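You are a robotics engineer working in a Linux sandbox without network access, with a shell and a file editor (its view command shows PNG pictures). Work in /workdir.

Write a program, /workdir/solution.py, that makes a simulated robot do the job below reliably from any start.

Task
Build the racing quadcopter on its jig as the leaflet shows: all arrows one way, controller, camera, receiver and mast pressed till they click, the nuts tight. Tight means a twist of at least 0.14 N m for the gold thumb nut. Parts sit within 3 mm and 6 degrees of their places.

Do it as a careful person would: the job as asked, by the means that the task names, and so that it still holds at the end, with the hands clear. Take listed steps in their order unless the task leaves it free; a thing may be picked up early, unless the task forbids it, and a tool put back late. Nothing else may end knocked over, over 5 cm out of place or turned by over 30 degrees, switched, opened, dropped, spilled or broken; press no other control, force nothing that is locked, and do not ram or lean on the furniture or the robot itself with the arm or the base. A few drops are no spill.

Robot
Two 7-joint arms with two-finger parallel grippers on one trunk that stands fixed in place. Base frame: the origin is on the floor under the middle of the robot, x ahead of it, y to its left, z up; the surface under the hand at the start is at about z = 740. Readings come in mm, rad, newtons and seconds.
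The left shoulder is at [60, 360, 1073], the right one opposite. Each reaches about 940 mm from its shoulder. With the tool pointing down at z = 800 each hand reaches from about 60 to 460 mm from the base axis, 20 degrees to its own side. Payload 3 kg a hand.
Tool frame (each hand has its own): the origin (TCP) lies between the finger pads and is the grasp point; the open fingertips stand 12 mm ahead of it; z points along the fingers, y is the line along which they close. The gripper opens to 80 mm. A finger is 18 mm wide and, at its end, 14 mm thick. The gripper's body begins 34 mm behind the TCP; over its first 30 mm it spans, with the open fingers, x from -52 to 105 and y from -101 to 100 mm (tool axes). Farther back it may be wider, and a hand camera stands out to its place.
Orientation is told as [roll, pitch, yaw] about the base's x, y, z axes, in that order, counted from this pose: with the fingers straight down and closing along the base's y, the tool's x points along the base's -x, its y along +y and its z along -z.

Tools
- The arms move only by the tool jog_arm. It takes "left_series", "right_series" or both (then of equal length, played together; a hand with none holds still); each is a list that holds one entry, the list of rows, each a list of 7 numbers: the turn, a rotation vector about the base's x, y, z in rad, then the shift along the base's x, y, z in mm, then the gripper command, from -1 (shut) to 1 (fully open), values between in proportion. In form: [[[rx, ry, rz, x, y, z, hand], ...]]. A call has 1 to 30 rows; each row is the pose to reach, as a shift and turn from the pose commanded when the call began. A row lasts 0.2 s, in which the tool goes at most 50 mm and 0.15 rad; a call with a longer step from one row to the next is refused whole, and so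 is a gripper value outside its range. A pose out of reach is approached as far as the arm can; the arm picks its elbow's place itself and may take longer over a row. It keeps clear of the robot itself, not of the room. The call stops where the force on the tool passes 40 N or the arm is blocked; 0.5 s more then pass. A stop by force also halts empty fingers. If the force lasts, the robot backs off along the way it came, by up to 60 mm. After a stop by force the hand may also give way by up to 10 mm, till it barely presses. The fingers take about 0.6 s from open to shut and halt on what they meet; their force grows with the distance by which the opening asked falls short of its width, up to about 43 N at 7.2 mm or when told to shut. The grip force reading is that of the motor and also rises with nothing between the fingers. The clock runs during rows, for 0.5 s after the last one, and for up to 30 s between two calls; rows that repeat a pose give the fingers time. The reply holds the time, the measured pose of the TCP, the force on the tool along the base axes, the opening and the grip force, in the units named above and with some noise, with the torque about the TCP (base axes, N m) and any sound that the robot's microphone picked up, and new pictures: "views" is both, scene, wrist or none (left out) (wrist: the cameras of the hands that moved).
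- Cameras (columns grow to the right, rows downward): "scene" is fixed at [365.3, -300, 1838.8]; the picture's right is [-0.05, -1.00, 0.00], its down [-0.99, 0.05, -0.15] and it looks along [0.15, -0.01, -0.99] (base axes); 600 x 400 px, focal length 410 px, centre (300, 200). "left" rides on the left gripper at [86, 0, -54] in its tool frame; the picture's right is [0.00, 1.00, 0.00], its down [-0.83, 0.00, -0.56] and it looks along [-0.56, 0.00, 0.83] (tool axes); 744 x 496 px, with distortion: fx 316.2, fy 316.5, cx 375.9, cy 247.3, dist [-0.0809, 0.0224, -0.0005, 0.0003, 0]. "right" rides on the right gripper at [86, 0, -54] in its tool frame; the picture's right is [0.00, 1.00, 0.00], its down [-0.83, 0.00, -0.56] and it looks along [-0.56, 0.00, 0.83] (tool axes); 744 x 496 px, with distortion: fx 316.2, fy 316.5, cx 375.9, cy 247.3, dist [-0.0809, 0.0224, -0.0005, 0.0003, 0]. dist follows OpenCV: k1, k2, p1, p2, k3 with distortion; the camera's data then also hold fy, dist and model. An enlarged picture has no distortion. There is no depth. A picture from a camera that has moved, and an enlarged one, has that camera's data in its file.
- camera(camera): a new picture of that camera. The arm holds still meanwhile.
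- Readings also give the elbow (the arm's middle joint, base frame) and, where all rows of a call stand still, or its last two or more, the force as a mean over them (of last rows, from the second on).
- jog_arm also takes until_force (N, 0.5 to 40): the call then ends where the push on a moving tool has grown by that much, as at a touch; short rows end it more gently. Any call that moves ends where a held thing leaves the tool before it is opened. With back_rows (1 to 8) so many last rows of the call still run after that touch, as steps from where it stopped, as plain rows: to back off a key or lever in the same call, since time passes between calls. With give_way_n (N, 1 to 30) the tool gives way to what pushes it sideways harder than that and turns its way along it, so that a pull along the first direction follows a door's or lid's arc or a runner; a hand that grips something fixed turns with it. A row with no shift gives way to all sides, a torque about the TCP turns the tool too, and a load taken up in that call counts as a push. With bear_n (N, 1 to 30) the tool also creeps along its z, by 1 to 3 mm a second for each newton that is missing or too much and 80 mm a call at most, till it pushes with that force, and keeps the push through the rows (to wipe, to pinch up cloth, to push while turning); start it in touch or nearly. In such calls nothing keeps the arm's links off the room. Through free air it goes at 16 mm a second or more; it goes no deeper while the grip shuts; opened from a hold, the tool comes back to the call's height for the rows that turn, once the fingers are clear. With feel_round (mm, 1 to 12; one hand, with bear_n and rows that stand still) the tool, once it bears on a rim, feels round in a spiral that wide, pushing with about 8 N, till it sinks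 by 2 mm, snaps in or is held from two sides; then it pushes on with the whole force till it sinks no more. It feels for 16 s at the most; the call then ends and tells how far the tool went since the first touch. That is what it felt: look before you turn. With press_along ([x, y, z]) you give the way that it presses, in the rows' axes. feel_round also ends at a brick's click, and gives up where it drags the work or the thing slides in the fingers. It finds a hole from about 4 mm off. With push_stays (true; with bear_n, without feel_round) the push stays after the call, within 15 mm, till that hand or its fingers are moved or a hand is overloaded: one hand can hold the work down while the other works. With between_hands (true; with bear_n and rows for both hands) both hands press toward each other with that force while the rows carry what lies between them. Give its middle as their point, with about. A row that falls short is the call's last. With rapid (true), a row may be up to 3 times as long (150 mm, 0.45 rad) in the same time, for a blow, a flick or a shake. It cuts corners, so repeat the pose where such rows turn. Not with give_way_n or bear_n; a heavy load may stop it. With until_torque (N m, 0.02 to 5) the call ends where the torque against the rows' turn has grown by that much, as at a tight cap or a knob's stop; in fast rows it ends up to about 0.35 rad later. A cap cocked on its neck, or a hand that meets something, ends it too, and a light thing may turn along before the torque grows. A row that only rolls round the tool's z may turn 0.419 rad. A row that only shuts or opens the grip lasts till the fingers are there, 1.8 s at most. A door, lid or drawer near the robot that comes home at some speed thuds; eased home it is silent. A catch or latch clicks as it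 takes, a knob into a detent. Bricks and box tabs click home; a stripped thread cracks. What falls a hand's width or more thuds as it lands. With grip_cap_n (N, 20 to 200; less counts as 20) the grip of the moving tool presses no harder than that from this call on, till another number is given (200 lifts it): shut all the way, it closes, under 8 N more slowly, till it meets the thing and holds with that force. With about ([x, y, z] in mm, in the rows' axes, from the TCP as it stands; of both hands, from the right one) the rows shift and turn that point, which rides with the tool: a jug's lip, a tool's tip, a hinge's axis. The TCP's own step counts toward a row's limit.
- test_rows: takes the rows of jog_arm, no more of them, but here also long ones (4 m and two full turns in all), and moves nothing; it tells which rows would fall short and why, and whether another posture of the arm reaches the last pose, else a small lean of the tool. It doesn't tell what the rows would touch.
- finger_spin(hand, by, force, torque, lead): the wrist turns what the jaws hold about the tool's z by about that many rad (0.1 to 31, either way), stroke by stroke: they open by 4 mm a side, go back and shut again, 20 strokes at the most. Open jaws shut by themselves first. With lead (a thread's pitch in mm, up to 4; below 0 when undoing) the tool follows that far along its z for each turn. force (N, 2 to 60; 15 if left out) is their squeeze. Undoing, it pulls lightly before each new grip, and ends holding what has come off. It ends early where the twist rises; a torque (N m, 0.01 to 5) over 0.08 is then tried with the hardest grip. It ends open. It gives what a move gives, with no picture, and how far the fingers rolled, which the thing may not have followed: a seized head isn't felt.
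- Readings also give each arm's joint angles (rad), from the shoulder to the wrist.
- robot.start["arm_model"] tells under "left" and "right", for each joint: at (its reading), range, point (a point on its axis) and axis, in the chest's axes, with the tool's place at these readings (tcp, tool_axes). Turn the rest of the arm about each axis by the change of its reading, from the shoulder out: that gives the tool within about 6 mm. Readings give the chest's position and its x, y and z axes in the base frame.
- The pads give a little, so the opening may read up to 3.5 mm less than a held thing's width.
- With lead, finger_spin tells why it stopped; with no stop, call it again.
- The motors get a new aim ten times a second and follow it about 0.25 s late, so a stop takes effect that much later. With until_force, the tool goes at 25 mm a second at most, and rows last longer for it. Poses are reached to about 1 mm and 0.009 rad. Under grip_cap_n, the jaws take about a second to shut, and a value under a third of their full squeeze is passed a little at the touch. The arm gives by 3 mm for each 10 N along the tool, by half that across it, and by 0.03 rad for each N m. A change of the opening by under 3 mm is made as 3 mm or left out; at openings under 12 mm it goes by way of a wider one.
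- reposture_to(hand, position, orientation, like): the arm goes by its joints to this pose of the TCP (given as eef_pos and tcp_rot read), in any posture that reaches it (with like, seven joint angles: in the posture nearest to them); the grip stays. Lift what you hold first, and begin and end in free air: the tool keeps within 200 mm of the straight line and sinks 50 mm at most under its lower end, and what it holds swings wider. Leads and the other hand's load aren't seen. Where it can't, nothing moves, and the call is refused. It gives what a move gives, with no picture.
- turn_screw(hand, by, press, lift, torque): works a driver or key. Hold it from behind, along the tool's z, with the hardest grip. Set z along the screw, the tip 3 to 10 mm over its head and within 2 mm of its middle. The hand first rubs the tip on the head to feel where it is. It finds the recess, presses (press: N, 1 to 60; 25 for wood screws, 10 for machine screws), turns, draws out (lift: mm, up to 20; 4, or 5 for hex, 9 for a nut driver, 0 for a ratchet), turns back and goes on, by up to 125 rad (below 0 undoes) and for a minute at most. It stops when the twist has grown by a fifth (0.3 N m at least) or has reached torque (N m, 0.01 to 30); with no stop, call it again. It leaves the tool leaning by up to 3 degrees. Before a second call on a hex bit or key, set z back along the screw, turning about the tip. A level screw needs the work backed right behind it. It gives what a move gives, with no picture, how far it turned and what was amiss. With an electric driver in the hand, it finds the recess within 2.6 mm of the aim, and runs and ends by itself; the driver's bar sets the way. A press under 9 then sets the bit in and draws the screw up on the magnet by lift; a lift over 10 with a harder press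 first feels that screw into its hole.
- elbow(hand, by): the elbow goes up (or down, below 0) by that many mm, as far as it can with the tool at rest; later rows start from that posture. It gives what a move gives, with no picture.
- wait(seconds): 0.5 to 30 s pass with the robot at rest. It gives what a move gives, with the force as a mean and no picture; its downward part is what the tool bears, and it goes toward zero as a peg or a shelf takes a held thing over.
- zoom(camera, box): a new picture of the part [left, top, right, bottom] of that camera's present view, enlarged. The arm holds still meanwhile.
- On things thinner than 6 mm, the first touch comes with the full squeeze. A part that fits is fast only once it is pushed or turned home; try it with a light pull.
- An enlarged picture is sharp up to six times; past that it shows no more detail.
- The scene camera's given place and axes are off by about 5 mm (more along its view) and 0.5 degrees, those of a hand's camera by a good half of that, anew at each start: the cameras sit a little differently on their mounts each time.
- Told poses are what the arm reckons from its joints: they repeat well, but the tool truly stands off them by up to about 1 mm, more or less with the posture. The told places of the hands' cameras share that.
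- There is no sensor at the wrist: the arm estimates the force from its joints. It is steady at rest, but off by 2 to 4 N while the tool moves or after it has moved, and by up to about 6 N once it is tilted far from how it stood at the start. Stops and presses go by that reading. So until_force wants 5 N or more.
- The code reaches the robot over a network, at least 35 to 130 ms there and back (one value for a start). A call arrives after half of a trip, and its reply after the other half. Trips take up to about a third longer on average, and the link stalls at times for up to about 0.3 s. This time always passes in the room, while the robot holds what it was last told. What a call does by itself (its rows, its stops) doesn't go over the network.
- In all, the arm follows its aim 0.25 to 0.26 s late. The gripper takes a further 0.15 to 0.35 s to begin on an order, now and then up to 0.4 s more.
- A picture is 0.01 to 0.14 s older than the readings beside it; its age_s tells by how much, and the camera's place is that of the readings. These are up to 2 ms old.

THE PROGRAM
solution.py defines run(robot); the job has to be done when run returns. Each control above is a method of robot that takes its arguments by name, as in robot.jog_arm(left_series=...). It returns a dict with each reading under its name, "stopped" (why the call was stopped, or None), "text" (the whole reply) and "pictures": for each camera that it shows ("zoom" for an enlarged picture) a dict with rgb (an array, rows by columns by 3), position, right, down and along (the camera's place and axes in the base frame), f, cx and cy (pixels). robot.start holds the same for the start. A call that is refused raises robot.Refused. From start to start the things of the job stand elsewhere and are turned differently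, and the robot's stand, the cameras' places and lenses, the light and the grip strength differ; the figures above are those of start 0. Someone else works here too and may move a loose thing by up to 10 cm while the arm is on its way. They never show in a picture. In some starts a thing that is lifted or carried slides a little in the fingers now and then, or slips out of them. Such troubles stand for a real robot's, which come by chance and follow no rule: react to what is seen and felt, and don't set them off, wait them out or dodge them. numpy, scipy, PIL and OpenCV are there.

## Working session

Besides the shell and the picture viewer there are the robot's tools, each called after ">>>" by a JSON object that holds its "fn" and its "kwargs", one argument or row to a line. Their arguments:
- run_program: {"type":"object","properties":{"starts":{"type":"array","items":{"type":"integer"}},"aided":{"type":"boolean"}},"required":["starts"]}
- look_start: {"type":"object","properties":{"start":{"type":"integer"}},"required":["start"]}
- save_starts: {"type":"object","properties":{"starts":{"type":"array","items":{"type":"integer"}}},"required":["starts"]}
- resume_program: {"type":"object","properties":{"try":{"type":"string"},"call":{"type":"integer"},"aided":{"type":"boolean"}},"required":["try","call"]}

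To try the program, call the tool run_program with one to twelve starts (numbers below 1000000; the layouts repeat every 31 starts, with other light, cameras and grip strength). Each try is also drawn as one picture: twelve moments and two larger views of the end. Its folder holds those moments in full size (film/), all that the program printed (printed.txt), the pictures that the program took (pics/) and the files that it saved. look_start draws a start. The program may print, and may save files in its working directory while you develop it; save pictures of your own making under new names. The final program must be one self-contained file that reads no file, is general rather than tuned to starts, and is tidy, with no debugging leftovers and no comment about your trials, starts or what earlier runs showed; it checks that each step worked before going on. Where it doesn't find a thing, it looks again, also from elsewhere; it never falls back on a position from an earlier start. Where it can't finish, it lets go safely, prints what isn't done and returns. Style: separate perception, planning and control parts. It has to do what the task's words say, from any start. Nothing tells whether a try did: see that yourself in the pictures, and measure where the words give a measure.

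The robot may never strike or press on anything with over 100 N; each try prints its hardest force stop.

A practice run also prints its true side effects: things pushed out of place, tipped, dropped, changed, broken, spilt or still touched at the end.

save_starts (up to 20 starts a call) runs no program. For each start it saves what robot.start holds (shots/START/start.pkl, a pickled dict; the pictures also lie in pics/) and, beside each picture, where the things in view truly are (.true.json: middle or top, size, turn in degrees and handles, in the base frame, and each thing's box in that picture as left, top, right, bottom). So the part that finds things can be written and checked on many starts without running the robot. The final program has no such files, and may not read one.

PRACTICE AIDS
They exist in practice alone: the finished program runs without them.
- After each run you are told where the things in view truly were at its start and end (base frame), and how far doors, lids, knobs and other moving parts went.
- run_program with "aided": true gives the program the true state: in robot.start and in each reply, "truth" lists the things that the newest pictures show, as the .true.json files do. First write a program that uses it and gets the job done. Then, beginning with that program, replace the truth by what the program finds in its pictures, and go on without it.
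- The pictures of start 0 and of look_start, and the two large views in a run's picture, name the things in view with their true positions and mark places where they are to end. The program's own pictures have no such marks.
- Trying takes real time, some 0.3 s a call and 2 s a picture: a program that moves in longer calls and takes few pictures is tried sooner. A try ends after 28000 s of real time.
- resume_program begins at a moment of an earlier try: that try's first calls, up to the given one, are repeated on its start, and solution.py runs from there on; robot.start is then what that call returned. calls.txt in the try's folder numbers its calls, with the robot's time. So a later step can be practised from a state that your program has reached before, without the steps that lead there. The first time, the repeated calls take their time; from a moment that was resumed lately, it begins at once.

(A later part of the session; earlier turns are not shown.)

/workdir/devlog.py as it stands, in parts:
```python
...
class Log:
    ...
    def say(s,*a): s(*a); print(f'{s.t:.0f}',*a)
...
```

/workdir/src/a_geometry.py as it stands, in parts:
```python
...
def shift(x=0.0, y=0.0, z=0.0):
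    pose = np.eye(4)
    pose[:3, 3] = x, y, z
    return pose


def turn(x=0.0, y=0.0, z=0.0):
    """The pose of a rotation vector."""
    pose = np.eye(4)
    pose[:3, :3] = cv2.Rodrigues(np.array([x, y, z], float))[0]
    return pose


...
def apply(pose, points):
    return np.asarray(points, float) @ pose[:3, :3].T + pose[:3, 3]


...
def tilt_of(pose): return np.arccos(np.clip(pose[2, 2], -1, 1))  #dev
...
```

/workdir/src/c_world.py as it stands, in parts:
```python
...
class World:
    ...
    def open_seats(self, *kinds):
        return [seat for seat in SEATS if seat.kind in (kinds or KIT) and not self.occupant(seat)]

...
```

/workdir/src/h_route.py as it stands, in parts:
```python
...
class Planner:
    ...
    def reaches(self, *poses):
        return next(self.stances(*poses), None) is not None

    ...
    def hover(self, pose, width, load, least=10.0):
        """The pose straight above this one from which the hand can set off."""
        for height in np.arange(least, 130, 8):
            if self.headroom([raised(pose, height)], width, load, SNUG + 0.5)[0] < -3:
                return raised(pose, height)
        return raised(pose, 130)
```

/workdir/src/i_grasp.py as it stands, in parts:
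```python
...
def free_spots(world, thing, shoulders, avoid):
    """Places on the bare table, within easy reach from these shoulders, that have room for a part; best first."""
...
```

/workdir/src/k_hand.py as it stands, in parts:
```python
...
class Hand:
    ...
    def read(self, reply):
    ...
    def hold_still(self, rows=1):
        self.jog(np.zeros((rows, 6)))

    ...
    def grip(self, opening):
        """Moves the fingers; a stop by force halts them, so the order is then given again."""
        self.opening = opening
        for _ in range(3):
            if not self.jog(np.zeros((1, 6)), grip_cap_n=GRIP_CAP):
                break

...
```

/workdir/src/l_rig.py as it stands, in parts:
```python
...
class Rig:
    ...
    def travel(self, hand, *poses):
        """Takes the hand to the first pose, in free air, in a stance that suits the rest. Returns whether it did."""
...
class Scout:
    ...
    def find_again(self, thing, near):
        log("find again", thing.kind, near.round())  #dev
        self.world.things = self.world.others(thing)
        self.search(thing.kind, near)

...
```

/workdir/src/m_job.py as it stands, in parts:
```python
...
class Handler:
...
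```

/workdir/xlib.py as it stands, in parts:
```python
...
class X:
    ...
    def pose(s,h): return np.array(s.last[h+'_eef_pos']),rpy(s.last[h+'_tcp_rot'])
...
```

```bash
cd /workdir && cat > tmp/slides.py <<'E'
import glob,re,collections,numpy as np
np.set_printoptions(suppress=True,precision=1,linewidth=200)
rows=[]
for f in sorted(glob.glob('/workdir/runs/0[1-4]*_start*/log.txt')):
    run=f.split('/')[3].replace('_start','/')
    if int(run[:3])<27: continue
    cur=None
    for l in open(f):
        m=re.match(r'\s*[\d.]+ take (.*?) (left|right) (\w+) \[(.*?)\] ([\d.]+) \[(.*?)\] (-?\d+)',l)
        if m:
            z=float(m[6].split()[2]); p=[float(x) for x in m[4].split()]
            cur=dict(run=run,kind=m[1],how=('edge' if p[2]<3 else 'pins')+(' table' if z<755 else ' raised') if 'plate' in m[1] else '',lean=int(m[7]),held=[],drop=0,inj=0,t=float(l.split()[0])); rows.append(cur)
        m=re.match(r'\s*[\d.]+\s+held (.*?) ([\d.]+) \[(.*?)\] ([\d.]+) \[(.*?)\]',l)
        if m and cur:
            a=np.array(m[3].split(),float); b=np.array(m[5].split(),float)
            cur['held'].append(b if float(m[4])>float(m[2])+.07 else a)
        if ' inject ' in l and cur: cur['inj']=1
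        if ' dropped ' in l and cur and not cur['inj']: cur['drop']=float(l.split()[0])-cur['t']
print('slides (2nd measurement on)')
for r in rows:
    for i,h in enumerate(r['held']):
        if i and np.abs(h[:3]).max()>1.2 and abs(r['lean'])<8 and not r['inj'] and 'arm' not in r['kind']: print(' ',r['run'],r['kind'],r['how'],i,h)
print('drops')
for r in rows:
    if r['drop'] and 'edge' in r['how']: print(' ',r['run'],r['kind'],r['how'],round(r['drop']),len(r['held']),r['held'][:1])
for how in ('edge table',):
    z=np.array([r['held'][0][2] for r in rows if r['how']==how and r['held'] and not r['drop']]); print(how,len(z),np.percentile(z,[5,25,50,75,95]))
E
python3 tmp/slides.py | cut -c1-150 | head -100
```

```text
slides (2nd measurement on)
  027/114 bottom plate edge raised 1 [-0.  -0.   2.2  0.2  0.1 -0.1]
  027/116 power board  1 [-0.6  0.1  3.5 -1.   0.2  0.3]
  027/118 camera  3 [ -2.7  -0.   -5.2  -0.2 -14.6   0.4]
  027/118 camera  4 [ -1.9   0.2  -5.5  -0.8 -14.1   0.1]
  027/119 controller  1 [ 0.3 -0.   6.7 -0.1  0.3  0.1]
  027/121 power board  1 [ 0.3  0.   3.3 -0.3  2.4  0.1]
  027/122 receiver  1 [ 0.6  0.   2.4 -0.2 -0.2 -0.6]
  029/154 power board  1 [-0.2  0.   2.8 -0.2 -2.7  0. ]
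  029/155 nut  1 [-1.  -0.   3.2 -0.1 -0.1  0. ]
  029/156 bottom plate pins raised 1 [ 4.4  0.4  2.5 -0.6  5.   0.6]
  029/157 nut  1 [-0.3 -0.1  1.9  0.1 -0.1 -0. ]
  029/157 nut  2 [ 2.   0.   1.8 -0.1  0.1  0. ]
  029/157 nut  5 [ 1.2  0.1  1.2 -0.1  0.7  0. ]
  029/158 power board  1 [ 0.3 -0.   3.7  0.   2.5 -0. ]
  029/158 controller  1 [ 0.3  0.   3.2 -0.   0.1 -0.1]
  029/160 nut  2 [-2.  -0.1  1.4  0.3  0.5 -0.1]
  029/163 nut  1 [ -1.3  -0.   -7.2   0.4 -12.6   0.3]
  029/163 nut  1 [ 4.6  0.1  1.1 -0.7  6.   0. ]
  029/163 nut  1 [ 1.6  0.4 -0.  -2.5 10.3  0.4]
  029/163 nut  2 [ 3.9  0.2 -3.  -2.1  9.2  0.6]
  030/154 bottom plate pins raised 1 [ 1.1 -0.1 -1.7 -0.   1.3  0.1]
  030/154 power board  1 [-0.   0.   2.   0.1 -1.4  0.2]
  030/154 camera  1 [-0.7 -0.1  3.4  0.2 -2.8  0.2]
  030/168 nut  1 [ 1.8 -0.   2.4 -0.2  0.7  0. ]
  030/170 standoff  1 [ 0.3  0.1  2.1 -0.4  1.   0.1]
  030/171 bottom plate edge raised 1 [ -0.3   0.1  -1.7   0.7 -12.8  -0.1]
  030/171 bottom plate edge raised 2 [ -0.2  -0.1  -1.3   2.  -13.    0.3]
  030/172 controller  1 [ 0.3 -0.   3.9  0.1  0.1  0.1]
  030/174 camera  1 [-0.5 -0.1  2.5  0.1 -1.8  0.2]
  032/178 camera  1 [ -5.4   0.4   2.   -0.5 -17.9   0.1]
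  032/179 nut  3 [ 3.   0.1 -0.5  0.5 18.6  0. ]
  033/189 nut  1 [ 1.8 -0.   0.5  0.   0.4  0. ]
  033/189 nut  1 [ 0.2 -0.1  3.1 -0.  -0.1 -0. ]
  033/191 camera  1 [ 0.1 -0.1  1.6  0.2 -0.9 -0. ]
  033/191 standoff  1 [-1.1  0.3  4.8 -0.7  0.  -0.1]
  033/192 controller  1 [ 0.1 -0.   5.6 -0.1  0.4 -0.1]
  037/227 bottom plate pins raised 1 [-2.7  0.1  2.2 -0.  -3.  -0.5]
drops
  027/118 bottom plate edge table 12 1 [array([-0.2, -0. , -0.2,  0.4, -0.1,  0. ])]
  027/121 bottom plate edge table 8 0 []
  027/121 bottom plate edge table 8 0 []
  027/122 top plate edge table 10 1 [array([  4.4,   0.2,   7.9,  -0.2, -20.3,  -0.5])]
  029/156 bottom plate edge table 14 1 [array([ 0.1,  0. , -0.3,  0.1,  0.5,  0. ])]
  029/156 top plate edge table 13 1 [array([ 0.1,  0. , -0.3,  0.1,  0. ,  0.1])]
  029/157 deck plate edge table 10 1 [array([-0.1, -0.1, -0.1,  0.1,  0. ,  0.1])]
  029/158 bottom plate edge table 9 1 [array([-0.1, -0. ,  0. ,  0.1,  0.1, -0. ])]
  030/166 bottom plate edge raised 13 1 [array([-0.6,  0. , -0.3,  0.8,  0. ,  0.1])]
  030/166 bottom plate edge table 13 1 [array([ 0.1, -0. , -0. ,  0.2, -0.2,  0. ])]
  030/166 bottom plate edge table 13 1 [array([-0.5, -0. ,  0.1, -0.4,  0.1,  0. ])]
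  030/167 top plate edge raised 10 1 [array([-0. , -0.1, -0.3, -0.7, -0.1, -0.1])]
  030/170 bottom plate edge table 8 0 []
  030/170 deck plate edge table 15 1 [array([-0. , -0.2, -0.3,  0.1,  0.1, -0.1])]
  030/174 bottom plate edge raised 12 1 [array([ 0.1, -0. , -0. ,  0.1, -0.1, -0.3])]
  030/174 deck plate edge table 11 1 [array([ 0.1,  0. , -0.1,  0. ,  0.2, -0.3])]
  033/189 bottom plate edge table 10 1 [array([ 0.2, -0.1, -0.2,  0.4, -0.3,  0.1])]
  033/189 deck plate edge table 13 1 [array([-0.2, -0.1,  0. , -0. , -0.2,  0.4])]
  033/190 top plate edge raised 10 1 [array([-0.3, -0.1, -0.1,  0.4, -0.2, -0.1])]
  033/190 deck plate edge table 10 1 [array([ 0.3, -0.1, -0.1, -0.1,  0.1,  0.1])]
  033/192 bottom plate edge table 10 1 [array([ 0.1, -0.1, -0.1, -0. ,  0.1,  0. ])]
  037/227 deck plate edge table 18 1 [array([ 0. , -0.1, -0.1, -0. ,  0.1, -0. ])]
  037/233 bottom plate edge table 11 1 [array([-0.2, -0.1, -0.4,  0.2,  0.3,  0.1])]
  038/239 deck plate edge table 16 1 [array([-0.2, -0. ,  0.2,  0.1, -0. , -0.1])]
  038/239 deck plate edge table 13 1 [array([-0.6,  0. ,  0.2,  0.2,  0.1, -0. ])]
  038/242 deck plate edge table 8 0 []
  038/242 deck plate edge table 11 1 [array([ 0.2, -0.1, -0.2, -0.1,  0.1, -0.4])]
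  038/244 deck plate edge table 12 1 [array([ 0. , -0.1,  0.1, -0.1, -0.1,  0.2])]
  038/244 deck plate edge table 10 1 [array([ 0. , -0.2,  0.1, -0. ,  0. ,  0.1])]
  039/254 bottom plate edge raised 9 1 [array([ 0.3, -0.1, -0. , -0.1, -0.1,  0.4])]
  039/259 bottom plate edge raised 13 1 [array([-0.2, -0.1, -0.1,  0.8,  0. ,  0.1])]
  044/273 bottom plate edge table 10 1 [array([ 2. , -0.1, -0.1,  0.6, -0.9, -0.1])]
edge table 164 [-0.6 -0.3 -0.2 -0.1  0.2]
```

```bash
cd /workdir && cat >> dev.py <<'E'
def inject3(seats,low=1.0,high=1.9):
    """let each of the parts for these seats fall once, steeply tilted, over a free spot"""
    import os
    rng=np.random.default_rng(int(os.getcwd().split('start')[-1])+1000*int(os.getcwd().split('runs/')[-1][:3])); done=set(); plain=Handler.fit
    def fit(s,h,seat):
        w=s.world; k=20-len(w.open_seats())
        if k in seats and k not in done:
            done.add(k); pl=s.rig.planners[h.side]; spots=free_spots(w,h.load.thing,[pl.arm.shoulder],())
            for i in range(150):
                a=rng.uniform(0,6.28); spot=spots[rng.integers(min(6,len(spots)))]
                tool=turn(*np.array([np.cos(a),np.sin(a),0])*rng.uniform(max(low,high-.3-i*.006),high))@turn(z=rng.uniform(-3,3))@h.pose
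                mid=apply(tool@h.load.hold,h.load.thing.shape.middle)
                tool=shift(*(np.r_[spot,w.level+30]-mid))@tool
                tool=pl.hover(tool,h.width+16,h.load,0)
                if tool[2,3]<w.level+150 and pl.reaches(tool) and s.rig.travel(h,tool):
                    load,h.load=h.load,None; h.grip(80); h.go(h.pose@shift(z=-70)); h.hold_still(3)
                    log.say('inject',load.thing.kind,h.pose[:3,3].round(),round(tilt_of(tool@load.hold)/DEG))
                    s.scout.find_again(load.thing,np.r_[spot,w.level]); return
        return plain(s,h,seat)
    Handler.fit=fit
E
cat > solution.py <<'E'
exec(open('/workdir/dev.py').read())
LIMIT=1; inject3([0])
E
```

```text
(no output)
```

>>> {"fn": "run_program", "kwargs": {
  "starts": [31,32,33,34,35,36,37,38,39,40,41,42],
  "aided": true
}}

```text
start 31: the program ran to its end; ended at 312 s after 225 calls; force stops 0; side effects: none; picture: runs/045_start31/film.png
truly, at the start (base frame, mm): bottom plate middle [865.0, 10.0, 773.0], turned 122.0 degrees; orange motor arm middle [596.0, -559.0, 757.0], turned -65.0 degrees; orange motor arm middle [382.0, -407.0, 757.0], turned -124.0 degrees; white motor arm middle [409.0, -530.0, 757.0], turned -24.0 degrees; white motor arm middle [699.0, -591.0, 757.0], turned -85.0 degrees; grey deck plate middle [447.0, -219.0, 751.0], turned -172.0 degrees; blue power board middle [828.0, -591.0, 744.0], turned 133.0 degrees; purple standoff middle [801.0, -192.0, 755.0], turned -158.0 degrees; purple standoff middle [438.0, -151.0, 755.0], turned -21.0 degrees; purple standoff middle [390.0, 27.0, 755.0], turned 102.0 degrees; purple standoff middle [500.0, 17.0, 755.0], turned 179.0 degrees; top plate middle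 [466.0, -50.0, 755.0], turned 0.0 degrees; red flight controller middle [480.0, -612.0, 745.0], turned -83.0 degrees; yellow nose camera middle [644.0, -673.0, 749.0], turned 120.0 degrees; green tail receiver middle [514.0, -682.0, 748.0], turned 31.0 degrees; white compass mast middle [706.0, 87.0, 762.0], turned 77.0 degrees
truly, at the end (base frame, mm): bottom plate middle [650.0, -322.0, 784.0], turned -90.0 degrees; orange motor arm middle [596.0, -559.0, 757.0], turned -65.0 degrees; orange motor arm middle [382.0, -407.0, 757.0], turned -124.0 degrees; white motor arm middle [409.0, -530.0, 757.0], turned -24.0 degrees; white motor arm middle [699.0, -591.0, 757.0], turned -85.0 degrees; grey deck plate middle [447.0, -219.0, 751.0], turned -172.0 degrees; blue power board middle [828.0, -591.0, 744.0], turned 133.0 degrees; purple standoff middle [801.0, -192.0, 755.0], turned -158.0 degrees; purple standoff middle [438.0, -151.0, 755.0], turned -21.0 degrees; purple standoff middle [390.0, 27.0, 755.0], turned 102.0 degrees; purple standoff middle [500.0, 17.0, 755.0], turned 179.0 degrees; top plate middle [436.0, 110.0, 746.0], turned 0.0 degrees; red flight controller middle [480.0, -612.0, 745.0], turned -83.0 degrees; yellow nose camera middle [644.0, -673.0, 749.0], turned 120.0 degrees; green tail receiver middle [514.0, -682.0, 748.0], turned 31.0 degrees; white compass mast middle [706.0, 87.0, 762.0], turned 77.0 degrees
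127 not there bottom plate [862.   7. 767.]
201 inject bottom plate [315. -47. 852.] 105

start 32: the program ran to its end; ended at 331 s after 225 calls; force stops 0; side effects: none; picture: runs/045_start32/film.png
truly, at the start (base frame, mm): bottom plate middle [825.0, 179.0, 770.0], turned 144.0 degrees; orange motor arm middle [359.0, -214.0, 757.0], turned -55.0 degrees; orange motor arm middle [464.0, -323.0, 757.0], turned -80.0 degrees; white motor arm middle [561.0, -378.0, 757.0], turned -90.0 degrees; white motor arm middle [661.0, -405.0, 757.0], turned 32.0 degrees; grey deck plate middle [578.0, -121.0, 757.0], turned 81.0 degrees; blue power board middle [401.0, -439.0, 744.0], turned -81.0 degrees; purple standoff middle [664.0, -33.0, 761.0], turned -117.0 degrees; purple standoff middle [599.0, 277.0, 755.0], turned -172.0 degrees; purple standoff middle [466.0, -28.0, 755.0], turned -2.0 degrees; purple standoff middle [773.0, 25.0, 755.0], turned 172.0 degrees; top plate middle [435.0, 260.0, 746.0], turned 129.0 degrees; red flight controller middle [796.0, -397.0, 745.0], turned -171.0 degrees; yellow nose camera middle [652.0, -489.0, 749.0], turned -28.0 degrees; green tail receiver middle [761.0, -289.0, 748.0], turned 29.0 degrees; white compass mast middle [703.0, 280.0, 762.0], turned 96.0 degrees
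truly, at the end (base frame, mm): bottom plate middle [650.0, -122.0, 784.0], turned -90.0 degrees; orange motor arm middle [359.0, -214.0, 757.0], turned -55.0 degrees; orange motor arm middle [464.0, -323.0, 757.0], turned -80.0 degrees; white motor arm middle [561.0, -378.0, 757.0], turned -90.0 degrees; white motor arm middle [661.0, -405.0, 757.0], turned 32.0 degrees; grey deck plate middle [434.0, -136.0, 751.0], turned 81.0 degrees; blue power board middle [401.0, -439.0, 744.0], turned -81.0 degrees; purple standoff middle [480.0, 34.0, 755.0], turned -117.0 degrees; purple standoff middle [599.0, 277.0, 755.0], turned -172.0 degrees; purple standoff middle [466.0, -28.0, 755.0], turned -2.0 degrees; purple standoff middle [773.0, 25.0, 755.0], turned 172.0 degrees; top plate middle [435.0, 260.0, 746.0], turned 129.0 degrees; red flight controller middle [796.0, -397.0, 745.0], turned -171.0 degrees; yellow nose camera middle [652.0, -489.0, 749.0], turned -28.0 degrees; green tail receiver middle [761.0, -289.0, 748.0], turned 29.0 degrees; white compass mast middle [703.0, 280.0, 762.0], turned 96.0 degrees
169 inject bottom plate [367. 125. 870.] 107
193 not there bottom plate [ 444. -252.  766.]

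start 33: the program ran to its end; ended at 441 s after 317 calls; force stops 1, the hardest at 40 N; side effects: none; picture: runs/045_start33/film.png
truly, at the start (base frame, mm): bottom plate middle [745.0, 18.0, 781.0], turned -90.0 degrees; orange motor arm middle [426.0, -169.0, 757.0], turned -72.0 degrees; orange motor arm middle [496.0, -457.0, 757.0], turned 94.0 degrees; white motor arm middle [555.0, -448.0, 757.0], turned -91.0 degrees; white motor arm middle [745.0, -483.0, 757.0], turned -87.0 degrees; grey deck plate middle [516.0, 82.0, 759.0], turned -180.0 degrees; blue power board middle [916.0, -490.0, 744.0], turned -67.0 degrees; purple standoff middle [747.0, 143.0, 755.0], turned 77.0 degrees; purple standoff middle [351.0, -177.0, 755.0], turned 100.0 degrees; purple standoff middle [489.0, -33.0, 755.0], turned -43.0 degrees; purple standoff middle [676.0, -82.0, 755.0], turned 86.0 degrees; top plate middle [650.0, 18.0, 761.0], turned -90.0 degrees; red flight controller middle [637.0, -459.0, 745.0], turned 106.0 degrees; yellow nose camera middle [673.0, -564.0, 749.0], turned 10.0 degrees; green tail receiver middle [351.0, -344.0, 748.0], turned 111.0 degrees; white compass mast middle [848.0, 129.0, 762.0], turned -22.0 degrees
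truly, at the end (base frame, mm): bottom plate middle [650.0, -222.0, 784.0], turned -90.0 degrees; orange motor arm middle [426.0, -169.0, 757.0], turned -72.0 degrees; orange motor arm middle [445.0, -524.0, 757.0], turned -163.0 degrees; white motor arm middle [555.0, -448.0, 757.0], turned -91.0 degrees; white motor arm middle [745.0, -483.0, 757.0], turned -87.0 degrees; grey deck plate middle [516.0, 82.0, 759.0], turned -180.0 degrees; blue power board middle [817.0, -516.0, 744.0], turned -73.0 degrees; purple standoff middle [747.0, 143.0, 755.0], turned 77.0 degrees; purple standoff middle [351.0, -177.0, 755.0], turned 100.0 degrees; purple standoff middle [503.0, -61.0, 746.0], turned -33.0 degrees; purple standoff middle [676.0, -82.0, 755.0], turned 86.0 degrees; top plate middle [650.0, 18.0, 761.0], turned -90.0 degrees; red flight controller middle [637.0, -459.0, 745.0], turned 106.0 degrees; yellow nose camera middle [673.0, -564.0, 749.0], turned 10.0 degrees; green tail receiver middle [351.0, -344.0, 748.0], turned 111.0 degrees; white compass mast middle [445.0, 175.0, 762.0], turned -21.0 degrees
280 inject bottom plate [400.  38. 860.] 102

start 34: the program ran to its end; ended at 345 s after 242 calls; force stops 1, the hardest at 40 N; side effects: none; picture: runs/045_start34/film.png
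truly, at the start (base frame, mm): bottom plate middle [740.0, 97.0, 781.0], turned -99.0 degrees; orange motor arm middle [719.0, -382.0, 757.0], turned 82.0 degrees; orange motor arm middle [594.0, -390.0, 757.0], turned -66.0 degrees; white motor arm middle [726.0, -267.0, 757.0], turned -173.0 degrees; white motor arm middle [430.0, -363.0, 757.0], turned 49.0 degrees; grey deck plate middle [430.0, 96.0, 751.0], turned 107.0 degrees; blue power board middle [461.0, -477.0, 744.0], turned 71.0 degrees; purple standoff middle [505.0, -41.0, 755.0], turned -50.0 degrees; purple standoff middle [842.0, 271.0, 755.0], turned -135.0 degrees; purple standoff middle [713.0, -167.0, 761.0], turned 45.0 degrees; purple standoff middle [430.0, 287.0, 755.0], turned -129.0 degrees; top plate middle [466.0, -153.0, 749.0], turned -172.0 degrees; red flight controller middle [822.0, -391.0, 745.0], turned 92.0 degrees; yellow nose camera middle [415.0, -244.0, 749.0], turned -47.0 degrees; green tail receiver middle [717.0, -483.0, 748.0], turned 168.0 degrees; white compass mast middle [784.0, 241.0, 762.0], turned -154.0 degrees
truly, at the end (base frame, mm): bottom plate middle [650.0, -122.0, 784.0], turned -90.0 degrees; orange motor arm middle [378.0, -124.0, 757.0], turned -174.0 degrees; orange motor arm middle [594.0, -390.0, 757.0], turned -66.0 degrees; white motor arm middle [369.0, 230.0, 757.0], turned -174.0 degrees; white motor arm middle [430.0, -363.0, 757.0], turned 49.0 degrees; grey deck plate middle [430.0, 96.0, 751.0], turned 107.0 degrees; blue power board middle [461.0, -477.0, 744.0], turned 71.0 degrees; purple standoff middle [505.0, -41.0, 755.0], turned -50.0 degrees; purple standoff middle [842.0, 271.0, 755.0], turned -135.0 degrees; purple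 standoff middle [645.0, -339.0, 755.0], turned 45.0 degrees; purple standoff middle [430.0, 287.0, 755.0], turned -129.0 degrees; top plate middle [466.0, -153.0, 749.0], turned -172.0 degrees; red flight controller middle [822.0, -391.0, 745.0], turned 92.0 degrees; yellow nose camera middle [415.0, -244.0, 749.0], turned -47.0 degrees; green tail receiver middle [717.0, -483.0, 748.0], turned 168.0 degrees; white compass mast middle [784.0, 241.0, 762.0], turned -154.0 degrees
265 inject bottom plate [344. -27. 879.] 102

start 35: the program ran to its end; ended at 402 s after 275 calls; force stops 0; side effects: none; picture: runs/045_start35/film.png
truly, at the start (base frame, mm): bottom plate middle [478.0, -3.0, 766.0], turned -88.0 degrees; orange motor arm middle [651.0, -376.0, 757.0], turned -89.0 degrees; orange motor arm middle [361.0, -248.0, 757.0], turned -45.0 degrees; white motor arm middle [839.0, -435.0, 757.0], turned -87.0 degrees; white motor arm middle [742.0, -364.0, 757.0], turned -60.0 degrees; grey deck plate middle [515.0, 199.0, 761.0], turned -166.0 degrees; blue power board middle [370.0, -402.0, 744.0], turned -13.0 degrees; purple standoff middle [673.0, 287.0, 755.0], turned -105.0 degrees; purple standoff middle [832.0, 199.0, 755.0], turned 99.0 degrees; purple standoff middle [781.0, 208.0, 755.0], turned 43.0 degrees; purple standoff middle [616.0, -141.0, 761.0], turned -114.0 degrees; top plate middle [669.0, 60.0, 760.0], turned 83.0 degrees; red flight controller middle [588.0, -332.0, 745.0], turned -179.0 degrees; yellow nose camera middle [436.0, -503.0, 749.0], turned 149.0 degrees; green tail receiver middle [483.0, -438.0, 748.0], turned -106.0 degrees; white compass mast middle [737.0, 268.0, 762.0], turned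 -112.0 degrees
truly, at the end (base frame, mm): bottom plate middle [650.0, -123.0, 784.0], turned -90.0 degrees; orange motor arm middle [651.0, -376.0, 757.0], turned -89.0 degrees; orange motor arm middle [361.0, -248.0, 757.0], turned -45.0 degrees; white motor arm middle [839.0, -435.0, 757.0], turned -87.0 degrees; white motor arm middle [742.0, -364.0, 757.0], turned -60.0 degrees; grey deck plate middle [515.0, 199.0, 761.0], turned -166.0 degrees; blue power board middle [370.0, -402.0, 744.0], turned -13.0 degrees; purple standoff middle [673.0, 287.0, 755.0], turned -105.0 degrees; purple standoff middle [832.0, 199.0, 755.0], turned 99.0 degrees; purple standoff middle [781.0, 208.0, 755.0], turned 43.0 degrees; purple standoff middle [480.0, -276.0, 755.0], turned -114.0 degrees; top plate middle [385.0, 110.0, 746.0], turned 83.0 degrees; red flight controller middle [588.0, -332.0, 745.0], turned -179.0 degrees; yellow nose camera middle [436.0, -503.0, 749.0], turned 149.0 degrees; green tail receiver middle [483.0, -438.0, 748.0], turned -106.0 degrees; white compass mast middle [737.0, 268.0, 762.0], turned -112.0 degrees
152 inject bottom plate [435. -78. 855.] 97
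274 not there bottom plate [ 644. -430.  777.]

start 36: the program ran to its end; ended at 348 s after 226 calls; force stops 0; side effects: none; picture: runs/045_start36/film.png
truly, at the start (base frame, mm): bottom plate middle [759.0, 110.0, 781.0], turned -87.0 degrees; orange motor arm middle [818.0, -416.0, 757.0], turned -11.0 degrees; orange motor arm middle [361.0, -232.0, 757.0], turned -104.0 degrees; white motor arm middle [598.0, -356.0, 757.0], turned -104.0 degrees; white motor arm middle [691.0, -322.0, 757.0], turned -115.0 degrees; grey deck plate middle [586.0, 39.0, 765.0], turned -59.0 degrees; blue power board middle [579.0, -479.0, 744.0], turned -176.0 degrees; purple standoff middle [566.0, 288.0, 755.0], turned 31.0 degrees; purple standoff middle [769.0, 224.0, 755.0], turned 170.0 degrees; purple standoff middle [411.0, 95.0, 755.0], turned -177.0 degrees; purple standoff middle [383.0, -72.0, 755.0], turned -3.0 degrees; top plate middle [511.0, -153.0, 750.0], turned 34.0 degrees; red flight controller middle [693.0, -446.0, 745.0], turned -56.0 degrees; yellow nose camera middle [459.0, -337.0, 749.0], turned -79.0 degrees; green tail receiver middle [428.0, -469.0, 748.0], turned 23.0 degrees; white compass mast middle [893.0, 301.0, 762.0], turned -37.0 degrees
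truly, at the end (base frame, mm): bottom plate middle [650.0, -123.0, 784.0], turned -90.0 degrees; orange motor arm middle [818.0, -416.0, 757.0], turned -11.0 degrees; orange motor arm middle [361.0, -232.0, 757.0], turned -104.0 degrees; white motor arm middle [603.0, -358.0, 757.0], turned -108.0 degrees; white motor arm middle [691.0, -322.0, 757.0], turned -115.0 degrees; grey deck plate middle [445.0, 6.0, 751.0], turned -30.0 degrees; blue power board middle [579.0, -479.0, 744.0], turned -176.0 degrees; purple standoff middle [566.0, 288.0, 755.0], turned 31.0 degrees; purple standoff middle [769.0, 224.0, 755.0], turned 170.0 degrees; purple standoff middle [411.0, 95.0, 755.0], turned -177.0 degrees; purple standoff middle [383.0, -72.0, 755.0], turned -3.0 degrees; top plate middle [406.0, 206.0, 746.0], turned 34.0 degrees; red flight controller middle [693.0, -446.0, 745.0], turned -56.0 degrees; yellow nose camera middle [459.0, -338.0, 749.0], turned -79.0 degrees; green tail receiver middle [428.0, -469.0, 748.0], turned 23.0 degrees; white compass mast middle [893.0, 301.0, 762.0], turned -37.0 degrees
195 inject bottom plate [ 533. -365.  863.] 103

start 37: the program ran to its end; ended at 446 s after 318 calls; force stops 1, the hardest at 40 N; side effects: none; picture: runs/045_start37/film.png
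truly, at the start (base frame, mm): bottom plate middle [735.0, 103.0, 781.0], turned -94.0 degrees; orange motor arm middle [646.0, -367.0, 757.0], turned -81.0 degrees; orange motor arm middle [436.0, -324.0, 757.0], turned -63.0 degrees; white motor arm middle [516.0, -333.0, 757.0], turned -89.0 degrees; white motor arm middle [707.0, -339.0, 757.0], turned -91.0 degrees; grey deck plate middle [518.0, -128.0, 756.0], turned -134.0 degrees; blue power board middle [903.0, -404.0, 744.0], turned 159.0 degrees; purple standoff middle [678.0, -94.0, 761.0], turned 27.0 degrees; purple standoff middle [804.0, 180.0, 755.0], turned -161.0 degrees; purple standoff middle [872.0, 182.0, 755.0], turned -15.0 degrees; purple standoff middle [405.0, 81.0, 755.0], turned 112.0 degrees; top plate middle [609.0, 115.0, 761.0], turned 50.0 degrees; red flight controller middle [548.0, -484.0, 745.0], turned -12.0 degrees; yellow nose camera middle [758.0, -326.0, 749.0], turned -162.0 degrees; green tail receiver middle [675.0, -505.0, 748.0], turned 20.0 degrees; white compass mast middle [823.0, 271.0, 762.0], turned -22.0 degrees
truly, at the end (base frame, mm): bottom plate middle [650.0, -123.0, 784.0], turned -90.0 degrees; orange motor arm middle [409.0, -289.0, 757.0], turned -109.0 degrees; orange motor arm middle [384.0, -9.0, 757.0], turned 92.0 degrees; white motor arm middle [516.0, -333.0, 757.0], turned -89.0 degrees; white motor arm middle [707.0, -339.0, 757.0], turned -91.0 degrees; grey deck plate middle [424.0, -126.0, 751.0], turned -134.0 degrees; blue power board middle [459.0, 10.0, 744.0], turned 159.0 degrees; purple standoff middle [474.0, -200.0, 755.0], turned 27.0 degrees; purple standoff middle [804.0, 180.0, 755.0], turned -161.0 degrees; purple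 standoff middle [872.0, 182.0, 755.0], turned -15.0 degrees; purple standoff middle [405.0, 81.0, 755.0], turned 112.0 degrees; top plate middle [609.0, 115.0, 761.0], turned 50.0 degrees; red flight controller middle [548.0, -484.0, 745.0], turned -12.0 degrees; yellow nose camera middle [758.0, -326.0, 749.0], turned -162.0 degrees; green tail receiver middle [619.0, -417.0, 748.0], turned 32.0 degrees; white compass mast middle [823.0, 271.0, 762.0], turned -22.0 degrees
78 not there orange arm [ 646. -368.  757.]
377 refused right [512. 112. 887.] [384. 246. 844.]
381 travel right True [415. 227. 849.] [384. 246. 844.]
398 inject bottom plate [315. 139. 845.] 54

start 38: the program ran to its end; ended at 355 s after 248 calls; force stops 0; side effects: none; picture: runs/045_start38/film.png
truly, at the start (base frame, mm): bottom plate middle [733.0, 102.0, 781.0], turned -104.0 degrees; orange motor arm middle [645.0, -350.0, 757.0], turned -90.0 degrees; orange motor arm middle [541.0, -450.0, 757.0], turned 139.0 degrees; white motor arm middle [447.0, -228.0, 757.0], turned 93.0 degrees; white motor arm middle [695.0, -317.0, 757.0], turned 87.0 degrees; grey deck plate middle [454.0, 218.0, 751.0], turned -64.0 degrees; blue power board middle [901.0, -459.0, 744.0], turned 127.0 degrees; purple standoff middle [451.0, 73.0, 755.0], turned -19.0 degrees; purple standoff middle [504.0, -8.0, 755.0], turned 147.0 degrees; purple standoff middle [606.0, -63.0, 761.0], turned 104.0 degrees; purple standoff middle [512.0, -101.0, 755.0], turned 46.0 degrees; top plate middle [617.0, 82.0, 761.0], turned 105.0 degrees; red flight controller middle [781.0, -305.0, 745.0], turned -119.0 degrees; yellow nose camera middle [712.0, -474.0, 749.0], turned -162.0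 degrees; green tail receiver middle [386.0, -277.0, 748.0], turned -92.0 degrees; white compass mast middle [863.0, 200.0, 762.0], turned -96.0 degrees
truly, at the end (base frame, mm): bottom plate middle [650.0, -123.0, 784.0], turned -90.0 degrees; orange motor arm middle [645.0, -350.0, 757.0], turned -90.0 degrees; orange motor arm middle [509.0, -421.0, 757.0], turned 179.0 degrees; white motor arm middle [447.0, -228.0, 757.0], turned 93.0 degrees; white motor arm middle [386.0, -4.0, 757.0], turned 99.0 degrees; grey deck plate middle [454.0, 218.0, 751.0], turned -64.0 degrees; blue power board middle [819.0, -395.0, 744.0], turned 103.0 degrees; purple standoff middle [451.0, 73.0, 755.0], turned -19.0 degrees; purple standoff middle [504.0, -8.0, 755.0], turned 147.0 degrees; purple standoff middle [465.0, -61.0, 755.0], turned 111.0 degrees; purple standoff middle [512.0, -101.0, 755.0], turned 46.0 degrees; top plate middle [617.0, 82.0, 761.0], turned 105.0 degrees; red flight controller middle [781.0, -305.0, 745.0], turned -119.0 degrees; yellow nose camera middle [712.0, -474.0, 749.0], turned -162.0 degrees; green tail receiver middle [386.0, -277.0, 748.0], turned -92.0 degrees; white compass mast middle [863.0, 200.0, 762.0], turned -96.0 degrees
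311 inject bottom plate [ 514. -296.  871.] 90

start 39: the program ran to its end; ended at 628 s after 506 calls; force stops 1, the hardest at 40 N; side effects: none; picture: runs/045_start39/film.png
truly, at the start (base frame, mm): bottom plate middle [578.0, 181.0, 775.0], turned -2.0 degrees; orange motor arm middle [655.0, -339.0, 757.0], turned -28.0 degrees; orange motor arm middle [445.0, -112.0, 757.0], turned 161.0 degrees; white motor arm middle [416.0, -283.0, 757.0], turned -92.0 degrees; white motor arm middle [525.0, -372.0, 757.0], turned -106.0 degrees; grey deck plate middle [432.0, 241.0, 751.0], turned -92.0 degrees; blue power board middle [876.0, -461.0, 744.0], turned 36.0 degrees; purple standoff middle [920.0, 203.0, 755.0], turned 137.0 degrees; purple standoff middle [789.0, -143.0, 755.0], turned -98.0 degrees; purple standoff middle [595.0, 297.0, 755.0], turned -136.0 degrees; purple standoff middle [645.0, 5.0, 761.0], turned 18.0 degrees; top plate middle [535.0, 25.0, 755.0], turned -134.0 degrees; red flight controller middle [781.0, -207.0, 745.0], turned 12.0 degrees; yellow nose camera middle [572.0, -479.0, 749.0], turned 76.0 degrees; green tail receiver middle [631.0, -440.0, 748.0], turned 106.0 degrees; white compass mast middle [851.0, 181.0, 762.0], turned 172.0 degrees
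truly, at the end (base frame, mm): bottom plate middle [725.0, -455.0, 767.0], turned -165.0 degrees; orange motor arm middle [655.0, -339.0, 757.0], turned -28.0 degrees; orange motor arm middle [445.0, -112.0, 757.0], turned 161.0 degrees; white motor arm middle [416.0, -283.0, 757.0], turned -92.0 degrees; white motor arm middle [525.0, -372.0, 757.0], turned -106.0 degrees; grey deck plate middle [432.0, 241.0, 751.0], turned -92.0 degrees; blue power board middle [389.0, 80.0, 744.0], turned 5.0 degrees; purple standoff middle [424.0, -165.0, 755.0], turned 137.0 degrees; purple standoff middle [789.0, -143.0, 755.0], turned -98.0 degrees; purple standoff middle [595.0, 297.0, 755.0], turned -136.0 degrees; purple standoff middle [464.0, 75.0, 755.0], turned 18.0 degrees; top plate middle [535.0, 25.0, 755.0], turned -134.0 degrees; red flight controller middle [405.0, -10.0, 745.0], turned 12.0 degrees; yellow nose camera middle [572.0, -479.0, 749.0], turned 76.0 degrees; green tail receiver middle [631.0, -440.0, 748.0], turned 106.0 degrees; white compass mast middle [851.0, 181.0, 762.0], turned 172.0 degrees
295 inject bottom plate [ 741. -425.  861.] 101
546 refused right [ 473. -325.  911.] [327. 230. 833.]
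551 travel right True [351. 208. 837.] [327. 230. 788.]
585 refused right [542.  52. 905.] [328. 230. 908.]
588 travel right True [389. 192. 906.] [328. 230. 788.]
Stopped: the bottom plate does not go onto its place. Not fitted: bottom plate, orange arm, orange arm, white arm, white arm, deck plate, power board, controller, receiver, camera, standoff, standoff, standoff, standoff, top plate, nut, nut, nut, nut, mast.

start 40: the program ran to its end; ended at 392 s after 262 calls; force stops 0; side effects: none; picture: runs/045_start40/film.png
truly, at the start (base frame, mm): bottom plate middle [759.0, -4.0, 781.0], turned -93.0 degrees; orange motor arm middle [642.0, -433.0, 757.0], turned 87.0 degrees; orange motor arm middle [425.0, -447.0, 757.0], turned 158.0 degrees; white motor arm middle [560.0, -459.0, 757.0], turned -87.0 degrees; white motor arm middle [696.0, -453.0, 757.0], turned -91.0 degrees; grey deck plate middle [525.0, 45.0, 766.0], turned 172.0 degrees; blue power board middle [754.0, -388.0, 744.0], turned 91.0 degrees; purple standoff middle [468.0, -17.0, 755.0], turned 90.0 degrees; purple standoff middle [600.0, 177.0, 755.0], turned 148.0 degrees; purple standoff middle [772.0, -121.0, 746.0], turned -89.0 degrees; purple standoff middle [393.0, -107.0, 755.0], turned -35.0 degrees; top plate middle [667.0, -22.0, 761.0], turned 86.0 degrees; red flight controller middle [720.0, -573.0, 745.0], turned -68.0 degrees; yellow nose camera middle [937.0, -480.0, 749.0], turned -55.0 degrees; green tail receiver middle [526.0, -570.0, 748.0], turned -39.0 degrees; white compass mast middle [430.0, 173.0, 762.0], turned -121.0 degrees
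truly, at the end (base frame, mm): bottom plate middle [650.0, -222.0, 784.0], turned -90.0 degrees; orange motor arm middle [385.0, -20.0, 757.0], turned 147.0 degrees; orange motor arm middle [444.0, -486.0, 757.0], turned 164.0 degrees; white motor arm middle [560.0, -459.0, 757.0], turned -87.0 degrees; white motor arm middle [696.0, -453.0, 757.0], turned -91.0 degrees; grey deck plate middle [525.0, 45.0, 766.0], turned 172.0 degrees; blue power board middle [754.0, -388.0, 744.0], turned 91.0 degrees; purple standoff middle [468.0, -17.0, 755.0], turned 90.0 degrees; purple standoff middle [600.0, 177.0, 755.0], turned 148.0 degrees; purple standoff middle [491.0, -394.0, 755.0], turned -82.0 degrees; purple standoff middle [393.0, -107.0, 755.0], turned -35.0 degrees; top plate middle [667.0, -22.0, 761.0], turned 86.0 degrees; red flight controller middle [720.0, -573.0, 745.0], turned -68.0 degrees; yellow nose camera middle [806.0, -456.0, 749.0], turned -48.0 degrees; green tail receiver middle [526.0, -570.0, 748.0], turned -39.0 degrees; white compass mast middle [430.0, 173.0, 762.0], turned -121.0 degrees
327 inject bottom plate [ 368. -248.  858.] 95

start 41: the program ran to its end; ended at 230 s after 171 calls; force stops 0; side effects: none; picture: runs/045_start41/film.png
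truly, at the start (base frame, mm): bottom plate middle [457.0, 97.0, 779.0], turned -99.0 degrees; orange motor arm middle [708.0, -297.0, 757.0], turned -9.0 degrees; orange motor arm middle [528.0, -359.0, 757.0], turned -88.0 degrees; white motor arm middle [608.0, -340.0, 757.0], turned -90.0 degrees; white motor arm middle [421.0, -323.0, 757.0], turned -120.0 degrees; grey deck plate middle [430.0, -91.0, 751.0], turned 122.0 degrees; blue power board middle [785.0, -199.0, 744.0], turned 59.0 degrees; purple standoff middle [657.0, -41.0, 761.0], turned -111.0 degrees; purple standoff middle [726.0, 248.0, 749.0], turned 2.0 degrees; purple standoff middle [636.0, 243.0, 761.0], turned 8.0 degrees; purple standoff middle [616.0, -79.0, 761.0], turned 146.0 degrees; top plate middle [853.0, 219.0, 752.0], turned -111.0 degrees; red flight controller middle [772.0, -400.0, 745.0], turned 3.0 degrees; yellow nose camera middle [417.0, -217.0, 749.0], turned -120.0 degrees; green tail receiver middle [468.0, -434.0, 748.0], turned -172.0 degrees; white compass mast middle [428.0, 250.0, 762.0], turned 43.0 degrees
truly, at the end (base frame, mm): bottom plate middle [650.0, -122.0, 784.0], turned -90.0 degrees; orange motor arm middle [708.0, -297.0, 757.0], turned -9.0 degrees; orange motor arm middle [528.0, -359.0, 757.0], turned -88.0 degrees; white motor arm middle [608.0, -340.0, 757.0], turned -90.0 degrees; white motor arm middle [421.0, -323.0, 757.0], turned -120.0 degrees; grey deck plate middle [430.0, -91.0, 751.0], turned 122.0 degrees; blue power board middle [785.0, -199.0, 744.0], turned 59.0 degrees; purple standoff middle [365.0, 29.0, 755.0], turned -117.0 degrees; purple standoff middle [726.0, 248.0, 749.0], turned 2.0 degrees; purple standoff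 middle [636.0, 243.0, 761.0], turned 8.0 degrees; purple standoff middle [674.0, -361.0, 755.0], turned 146.0 degrees; top plate middle [853.0, 219.0, 752.0], turned -111.0 degrees; red flight controller middle [772.0, -400.0, 745.0], turned 3.0 degrees; yellow nose camera middle [417.0, -217.0, 749.0], turned -120.0 degrees; green tail receiver middle [468.0, -434.0, 748.0], turned -172.0 degrees; white compass mast middle [428.0, 250.0, 762.0], turned 43.0 degrees
148 dropped bottom plate [388. 115. 891.]
180 dropped bottom plate [469. -25. 862.]

start 42: the program ran to its end; ended at 575 s after 398 calls; force stops 0; side effects: none; picture: runs/045_start42/film.png
truly, at the start (base frame, mm): bottom plate middle [736.0, 104.0, 776.0], turned 149.0 degrees; orange motor arm middle [641.0, -455.0, 757.0], turned -90.0 degrees; orange motor arm middle [505.0, -461.0, 757.0], turned 86.0 degrees; white motor arm middle [566.0, -477.0, 757.0], turned -96.0 degrees; white motor arm middle [702.0, -482.0, 757.0], turned -100.0 degrees; grey deck plate middle [457.0, -164.0, 751.0], turned 49.0 degrees; blue power board middle [934.0, -501.0, 744.0], turned -161.0 degrees; purple standoff middle [588.0, -176.0, 761.0], turned 81.0 degrees; purple standoff middle [380.0, 172.0, 755.0], turned 61.0 degrees; purple standoff middle [431.0, 59.0, 755.0], turned -149.0 degrees; purple standoff middle [802.0, 191.0, 755.0], turned 105.0 degrees; top plate middle [508.0, 53.0, 756.0], turned 91.0 degrees; red flight controller middle [870.0, -581.0, 745.0], turned 120.0 degrees; yellow nose camera middle [482.0, -298.0, 749.0], turned 130.0 degrees; green tail receiver middle [366.0, -302.0, 748.0], turned 30.0 degrees; white compass mast middle [865.0,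 66.0, 762.0], turned 1.0 degrees
truly, at the end (base frame, mm): bottom plate middle [650.0, -222.0, 784.0], turned -90.0 degrees; orange motor arm middle [641.0, -455.0, 757.0], turned -90.0 degrees; orange motor arm middle [460.0, -475.0, 757.0], turned 147.0 degrees; white motor arm middle [566.0, -477.0, 757.0], turned -96.0 degrees; white motor arm middle [482.0, -396.0, 757.0], turned -174.0 degrees; grey deck plate middle [457.0, -164.0, 751.0], turned 48.0 degrees; blue power board middle [371.0, -69.0, 744.0], turned -119.0 degrees; purple standoff middle [411.0, 48.0, 746.0], turned 25.0 degrees; purple standoff middle [380.0, 172.0, 755.0], turned 61.0 degrees; purple standoff middle [431.0, 59.0, 755.0], turned -149.0 degrees; purple standoff middle [802.0, 191.0, 755.0], turned 105.0 degrees; top plate middle [508.0, 53.0, 756.0], turned 91.0 degrees; red flight controller middle [705.0, -469.0, 745.0], turned 139.0 degrees; yellow nose camera middle [482.0, -298.0, 749.0], turned 130.0 degrees; green tail receiver middle [366.0, -302.0, 748.0], turned 30.0 degrees; white compass mast middle [865.0, 66.0, 762.0], turned 1.0 degrees
276 dropped white arm [ 473. -351.  797.]
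445 dropped bottom plate [372.  17. 766.]
482 inject bottom plate [374. -44. 831.] 98
515 refused right [403. 200. 788.] [ 403.  200. 1008.]
518 travel right True [406. 209. 932.] [312. 112. 792.]
```

```bash
cd /workdir && awk '/inject/{f=1} f' runs/045_start39/log.txt | grep -v "view\|held\|  close" | cut -c1-170 | head -110
```

```text
 294.6 inject bottom plate [ 741. -425.  861.] 101
 294.6 find again bottom plate [ 724. -456.  740.]
 301.2 stock gone [] missing ['bottom plate']
 301.2 found bottom plate [ 764. -452.  766.] 0.75 95
 306.3 inspect bottom plate 0.84 [0.43 0.02 0.24 0.01 0.04 0.13]
 307.5 take bottom plate right relay [40 22 40] 4.0 [ 786.74 -417.71  793.21] 0 -11 645
 312.4 gripped 3.8 5
 317.3 set down bottom plate [ 700.55 -466.44  768.8 ] 0 19
 331.5 inspect bottom plate 0.84 [ 0.62  0.    0.05 -0.01  0.01 -0.05]
 333.1 take bottom plate right relay [40 22 40] 4.68 [ 727.45 -415.43  795.08] -26 -161 676
 338.2 gripped 3.8 5
 341.9 set down bottom plate [ 700.34 -465.95  768.8 ] -27 -162
 351.6 inspect bottom plate 0.82 [ 0.59  0.23  0.29 -0.02  0.02  0.37]
 353.1 take bottom plate right relay [40 22 40] 4.68 [ 727.87 -415.06  795.3 ] -26 -162 677
 358.2 gripped 3.8 5
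 361.6 set down bottom plate [ 700.41 -466.12  768.8 ] -26 -162
 371.1 inspect bottom plate 0.84 [ 0.   -0.14  0.36 -0.04  0.01  0.05]
 372.6 take bottom plate right relay [40 22 40] 4.68 [ 727.28 -415.55  795.36] -26 -162 676
 378.0 gripped 3.8 5
 381.4 set down bottom plate [ 700.42 -466.14  768.8 ] -26 -162
 390.9 inspect bottom plate 0.84 [ 0.74 -0.49  0.23 -0.03  0.01 -0.08]
 392.4 take bottom plate right relay [40 22 40] 4.68 [ 728.09 -415.96  795.24] -26 -162 677
 397.8 gripped 3.8 5
 401.2 set down bottom plate [ 700.34 -465.95  768.8 ] -26 -162
 410.7 inspect bottom plate 0.83 [-0.33  0.47  0.25 -0.05  0.01  0.06]
 412.3 take bottom plate right relay [40 22 40] 4.68 [ 727.21 -414.95  795.25] -26 -163 676
 417.0 gripped 3.8 5
 420.5 set down bottom plate [ 700.35 -465.99  768.8 ] -26 -163
 430.4 inspect bottom plate 0.84 [ 0.33 -0.26  0.31 -0.03  0.02 -0.17]
 432.0 take bottom plate right relay [40 22 40] 4.68 [ 728.02 -415.8   795.32] -26 -163 677
 436.9 gripped 3.8 5
 440.5 set down bottom plate [ 700.27 -465.79  768.8 ] -26 -163
 449.7 inspect bottom plate 0.84 [ 0.35 -0.35  0.39 -0.06  0.01 -0.14]
 451.3 take bottom plate right relay [40 22 40] 4.68 [ 728.34 -415.89  795.38] -26 -163 678
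 456.4 gripped 3.8 5
 459.8 set down bottom plate [ 700.26 -465.76  768.8 ] -26 -163
 469.3 inspect bottom plate 0.82 [-0.81  0.05  0.44 -0.03  0.01  0.01]
 470.9 take bottom plate right relay [40 22 40] 4.68 [ 727.09 -415.43  795.44] -26 -163 677
 476.0 gripped 3.8 5
 479.4 set down bottom plate [ 700.27 -465.8   768.8 ] -26 -163
 488.7 inspect bottom plate 0.83 [ 0.54  0.27  0.29 -0.05  0.01  0.01]
 490.2 take bottom plate right relay [40 22 40] 4.68 [ 728.38 -415.19  795.28] -26 -163 678
 495.4 gripped 3.8 5
 498.9 set down bottom plate [ 700.25 -465.74  768.8 ] -26 -163
 508.1 inspect bottom plate 0.85 [ 0.15  0.06  0.34 -0.05  0.01  0.07]
 509.7 take bottom plate right relay [40 22 40] 4.68 [ 728.04 -415.39  795.34] -26 -163 678
 514.8 gripped 3.8 5
 518.3 set down bottom plate [ 700.32 -465.91  768.8 ] -26 -163
 527.6 inspect bottom plate 0.84 [-0.15  0.19  0.18 -0.02  0.02  0.1 ]
 529.2 take bottom plate right relay [40 22 40] 4.68 [ 727.43 -415.23  795.2 ] -26 -163 677
 534.1 gripped 3.8 5
 546.3 refused right [ 473. -325.  911.] [327. 230. 833.]
 550.7 travel right True [351. 208. 837.] [327. 230. 788.]
 560.0 set down bottom plate [ 734.13 -480.12  768.8 ] -26 -73
 570.6 inspect bottom plate 0.86 [ 0.06 -0.44  0.11 -0.01 -0.03  0.27]
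 572.0 take bottom plate right relay [40 22 40] 4.68 [ 684.2  -452.39  795.13] -26 -74 521
 576.9 gripped 3.8 5
 585.2 refused right [542.  52. 905.] [328. 230. 908.]
 588.3 travel right True [389. 192. 906.] [328. 230. 788.]
 597.3 set down bottom plate [ 733.91 -480.21  768.8 ] -26 -74
 607.6 inspect bottom plate 0.85 [-0.5  -1.    0.06 -0.02  0.01 -0.28]
 609.2 take bottom plate right relay [40 22 40] 4.68 [ 683.97 -452.09  795.09] -26 -75 522
 614.3 gripped 3.8 5
 617.8 set down bottom plate [ 733.66 -480.31  768.8 ] -26 -75
```

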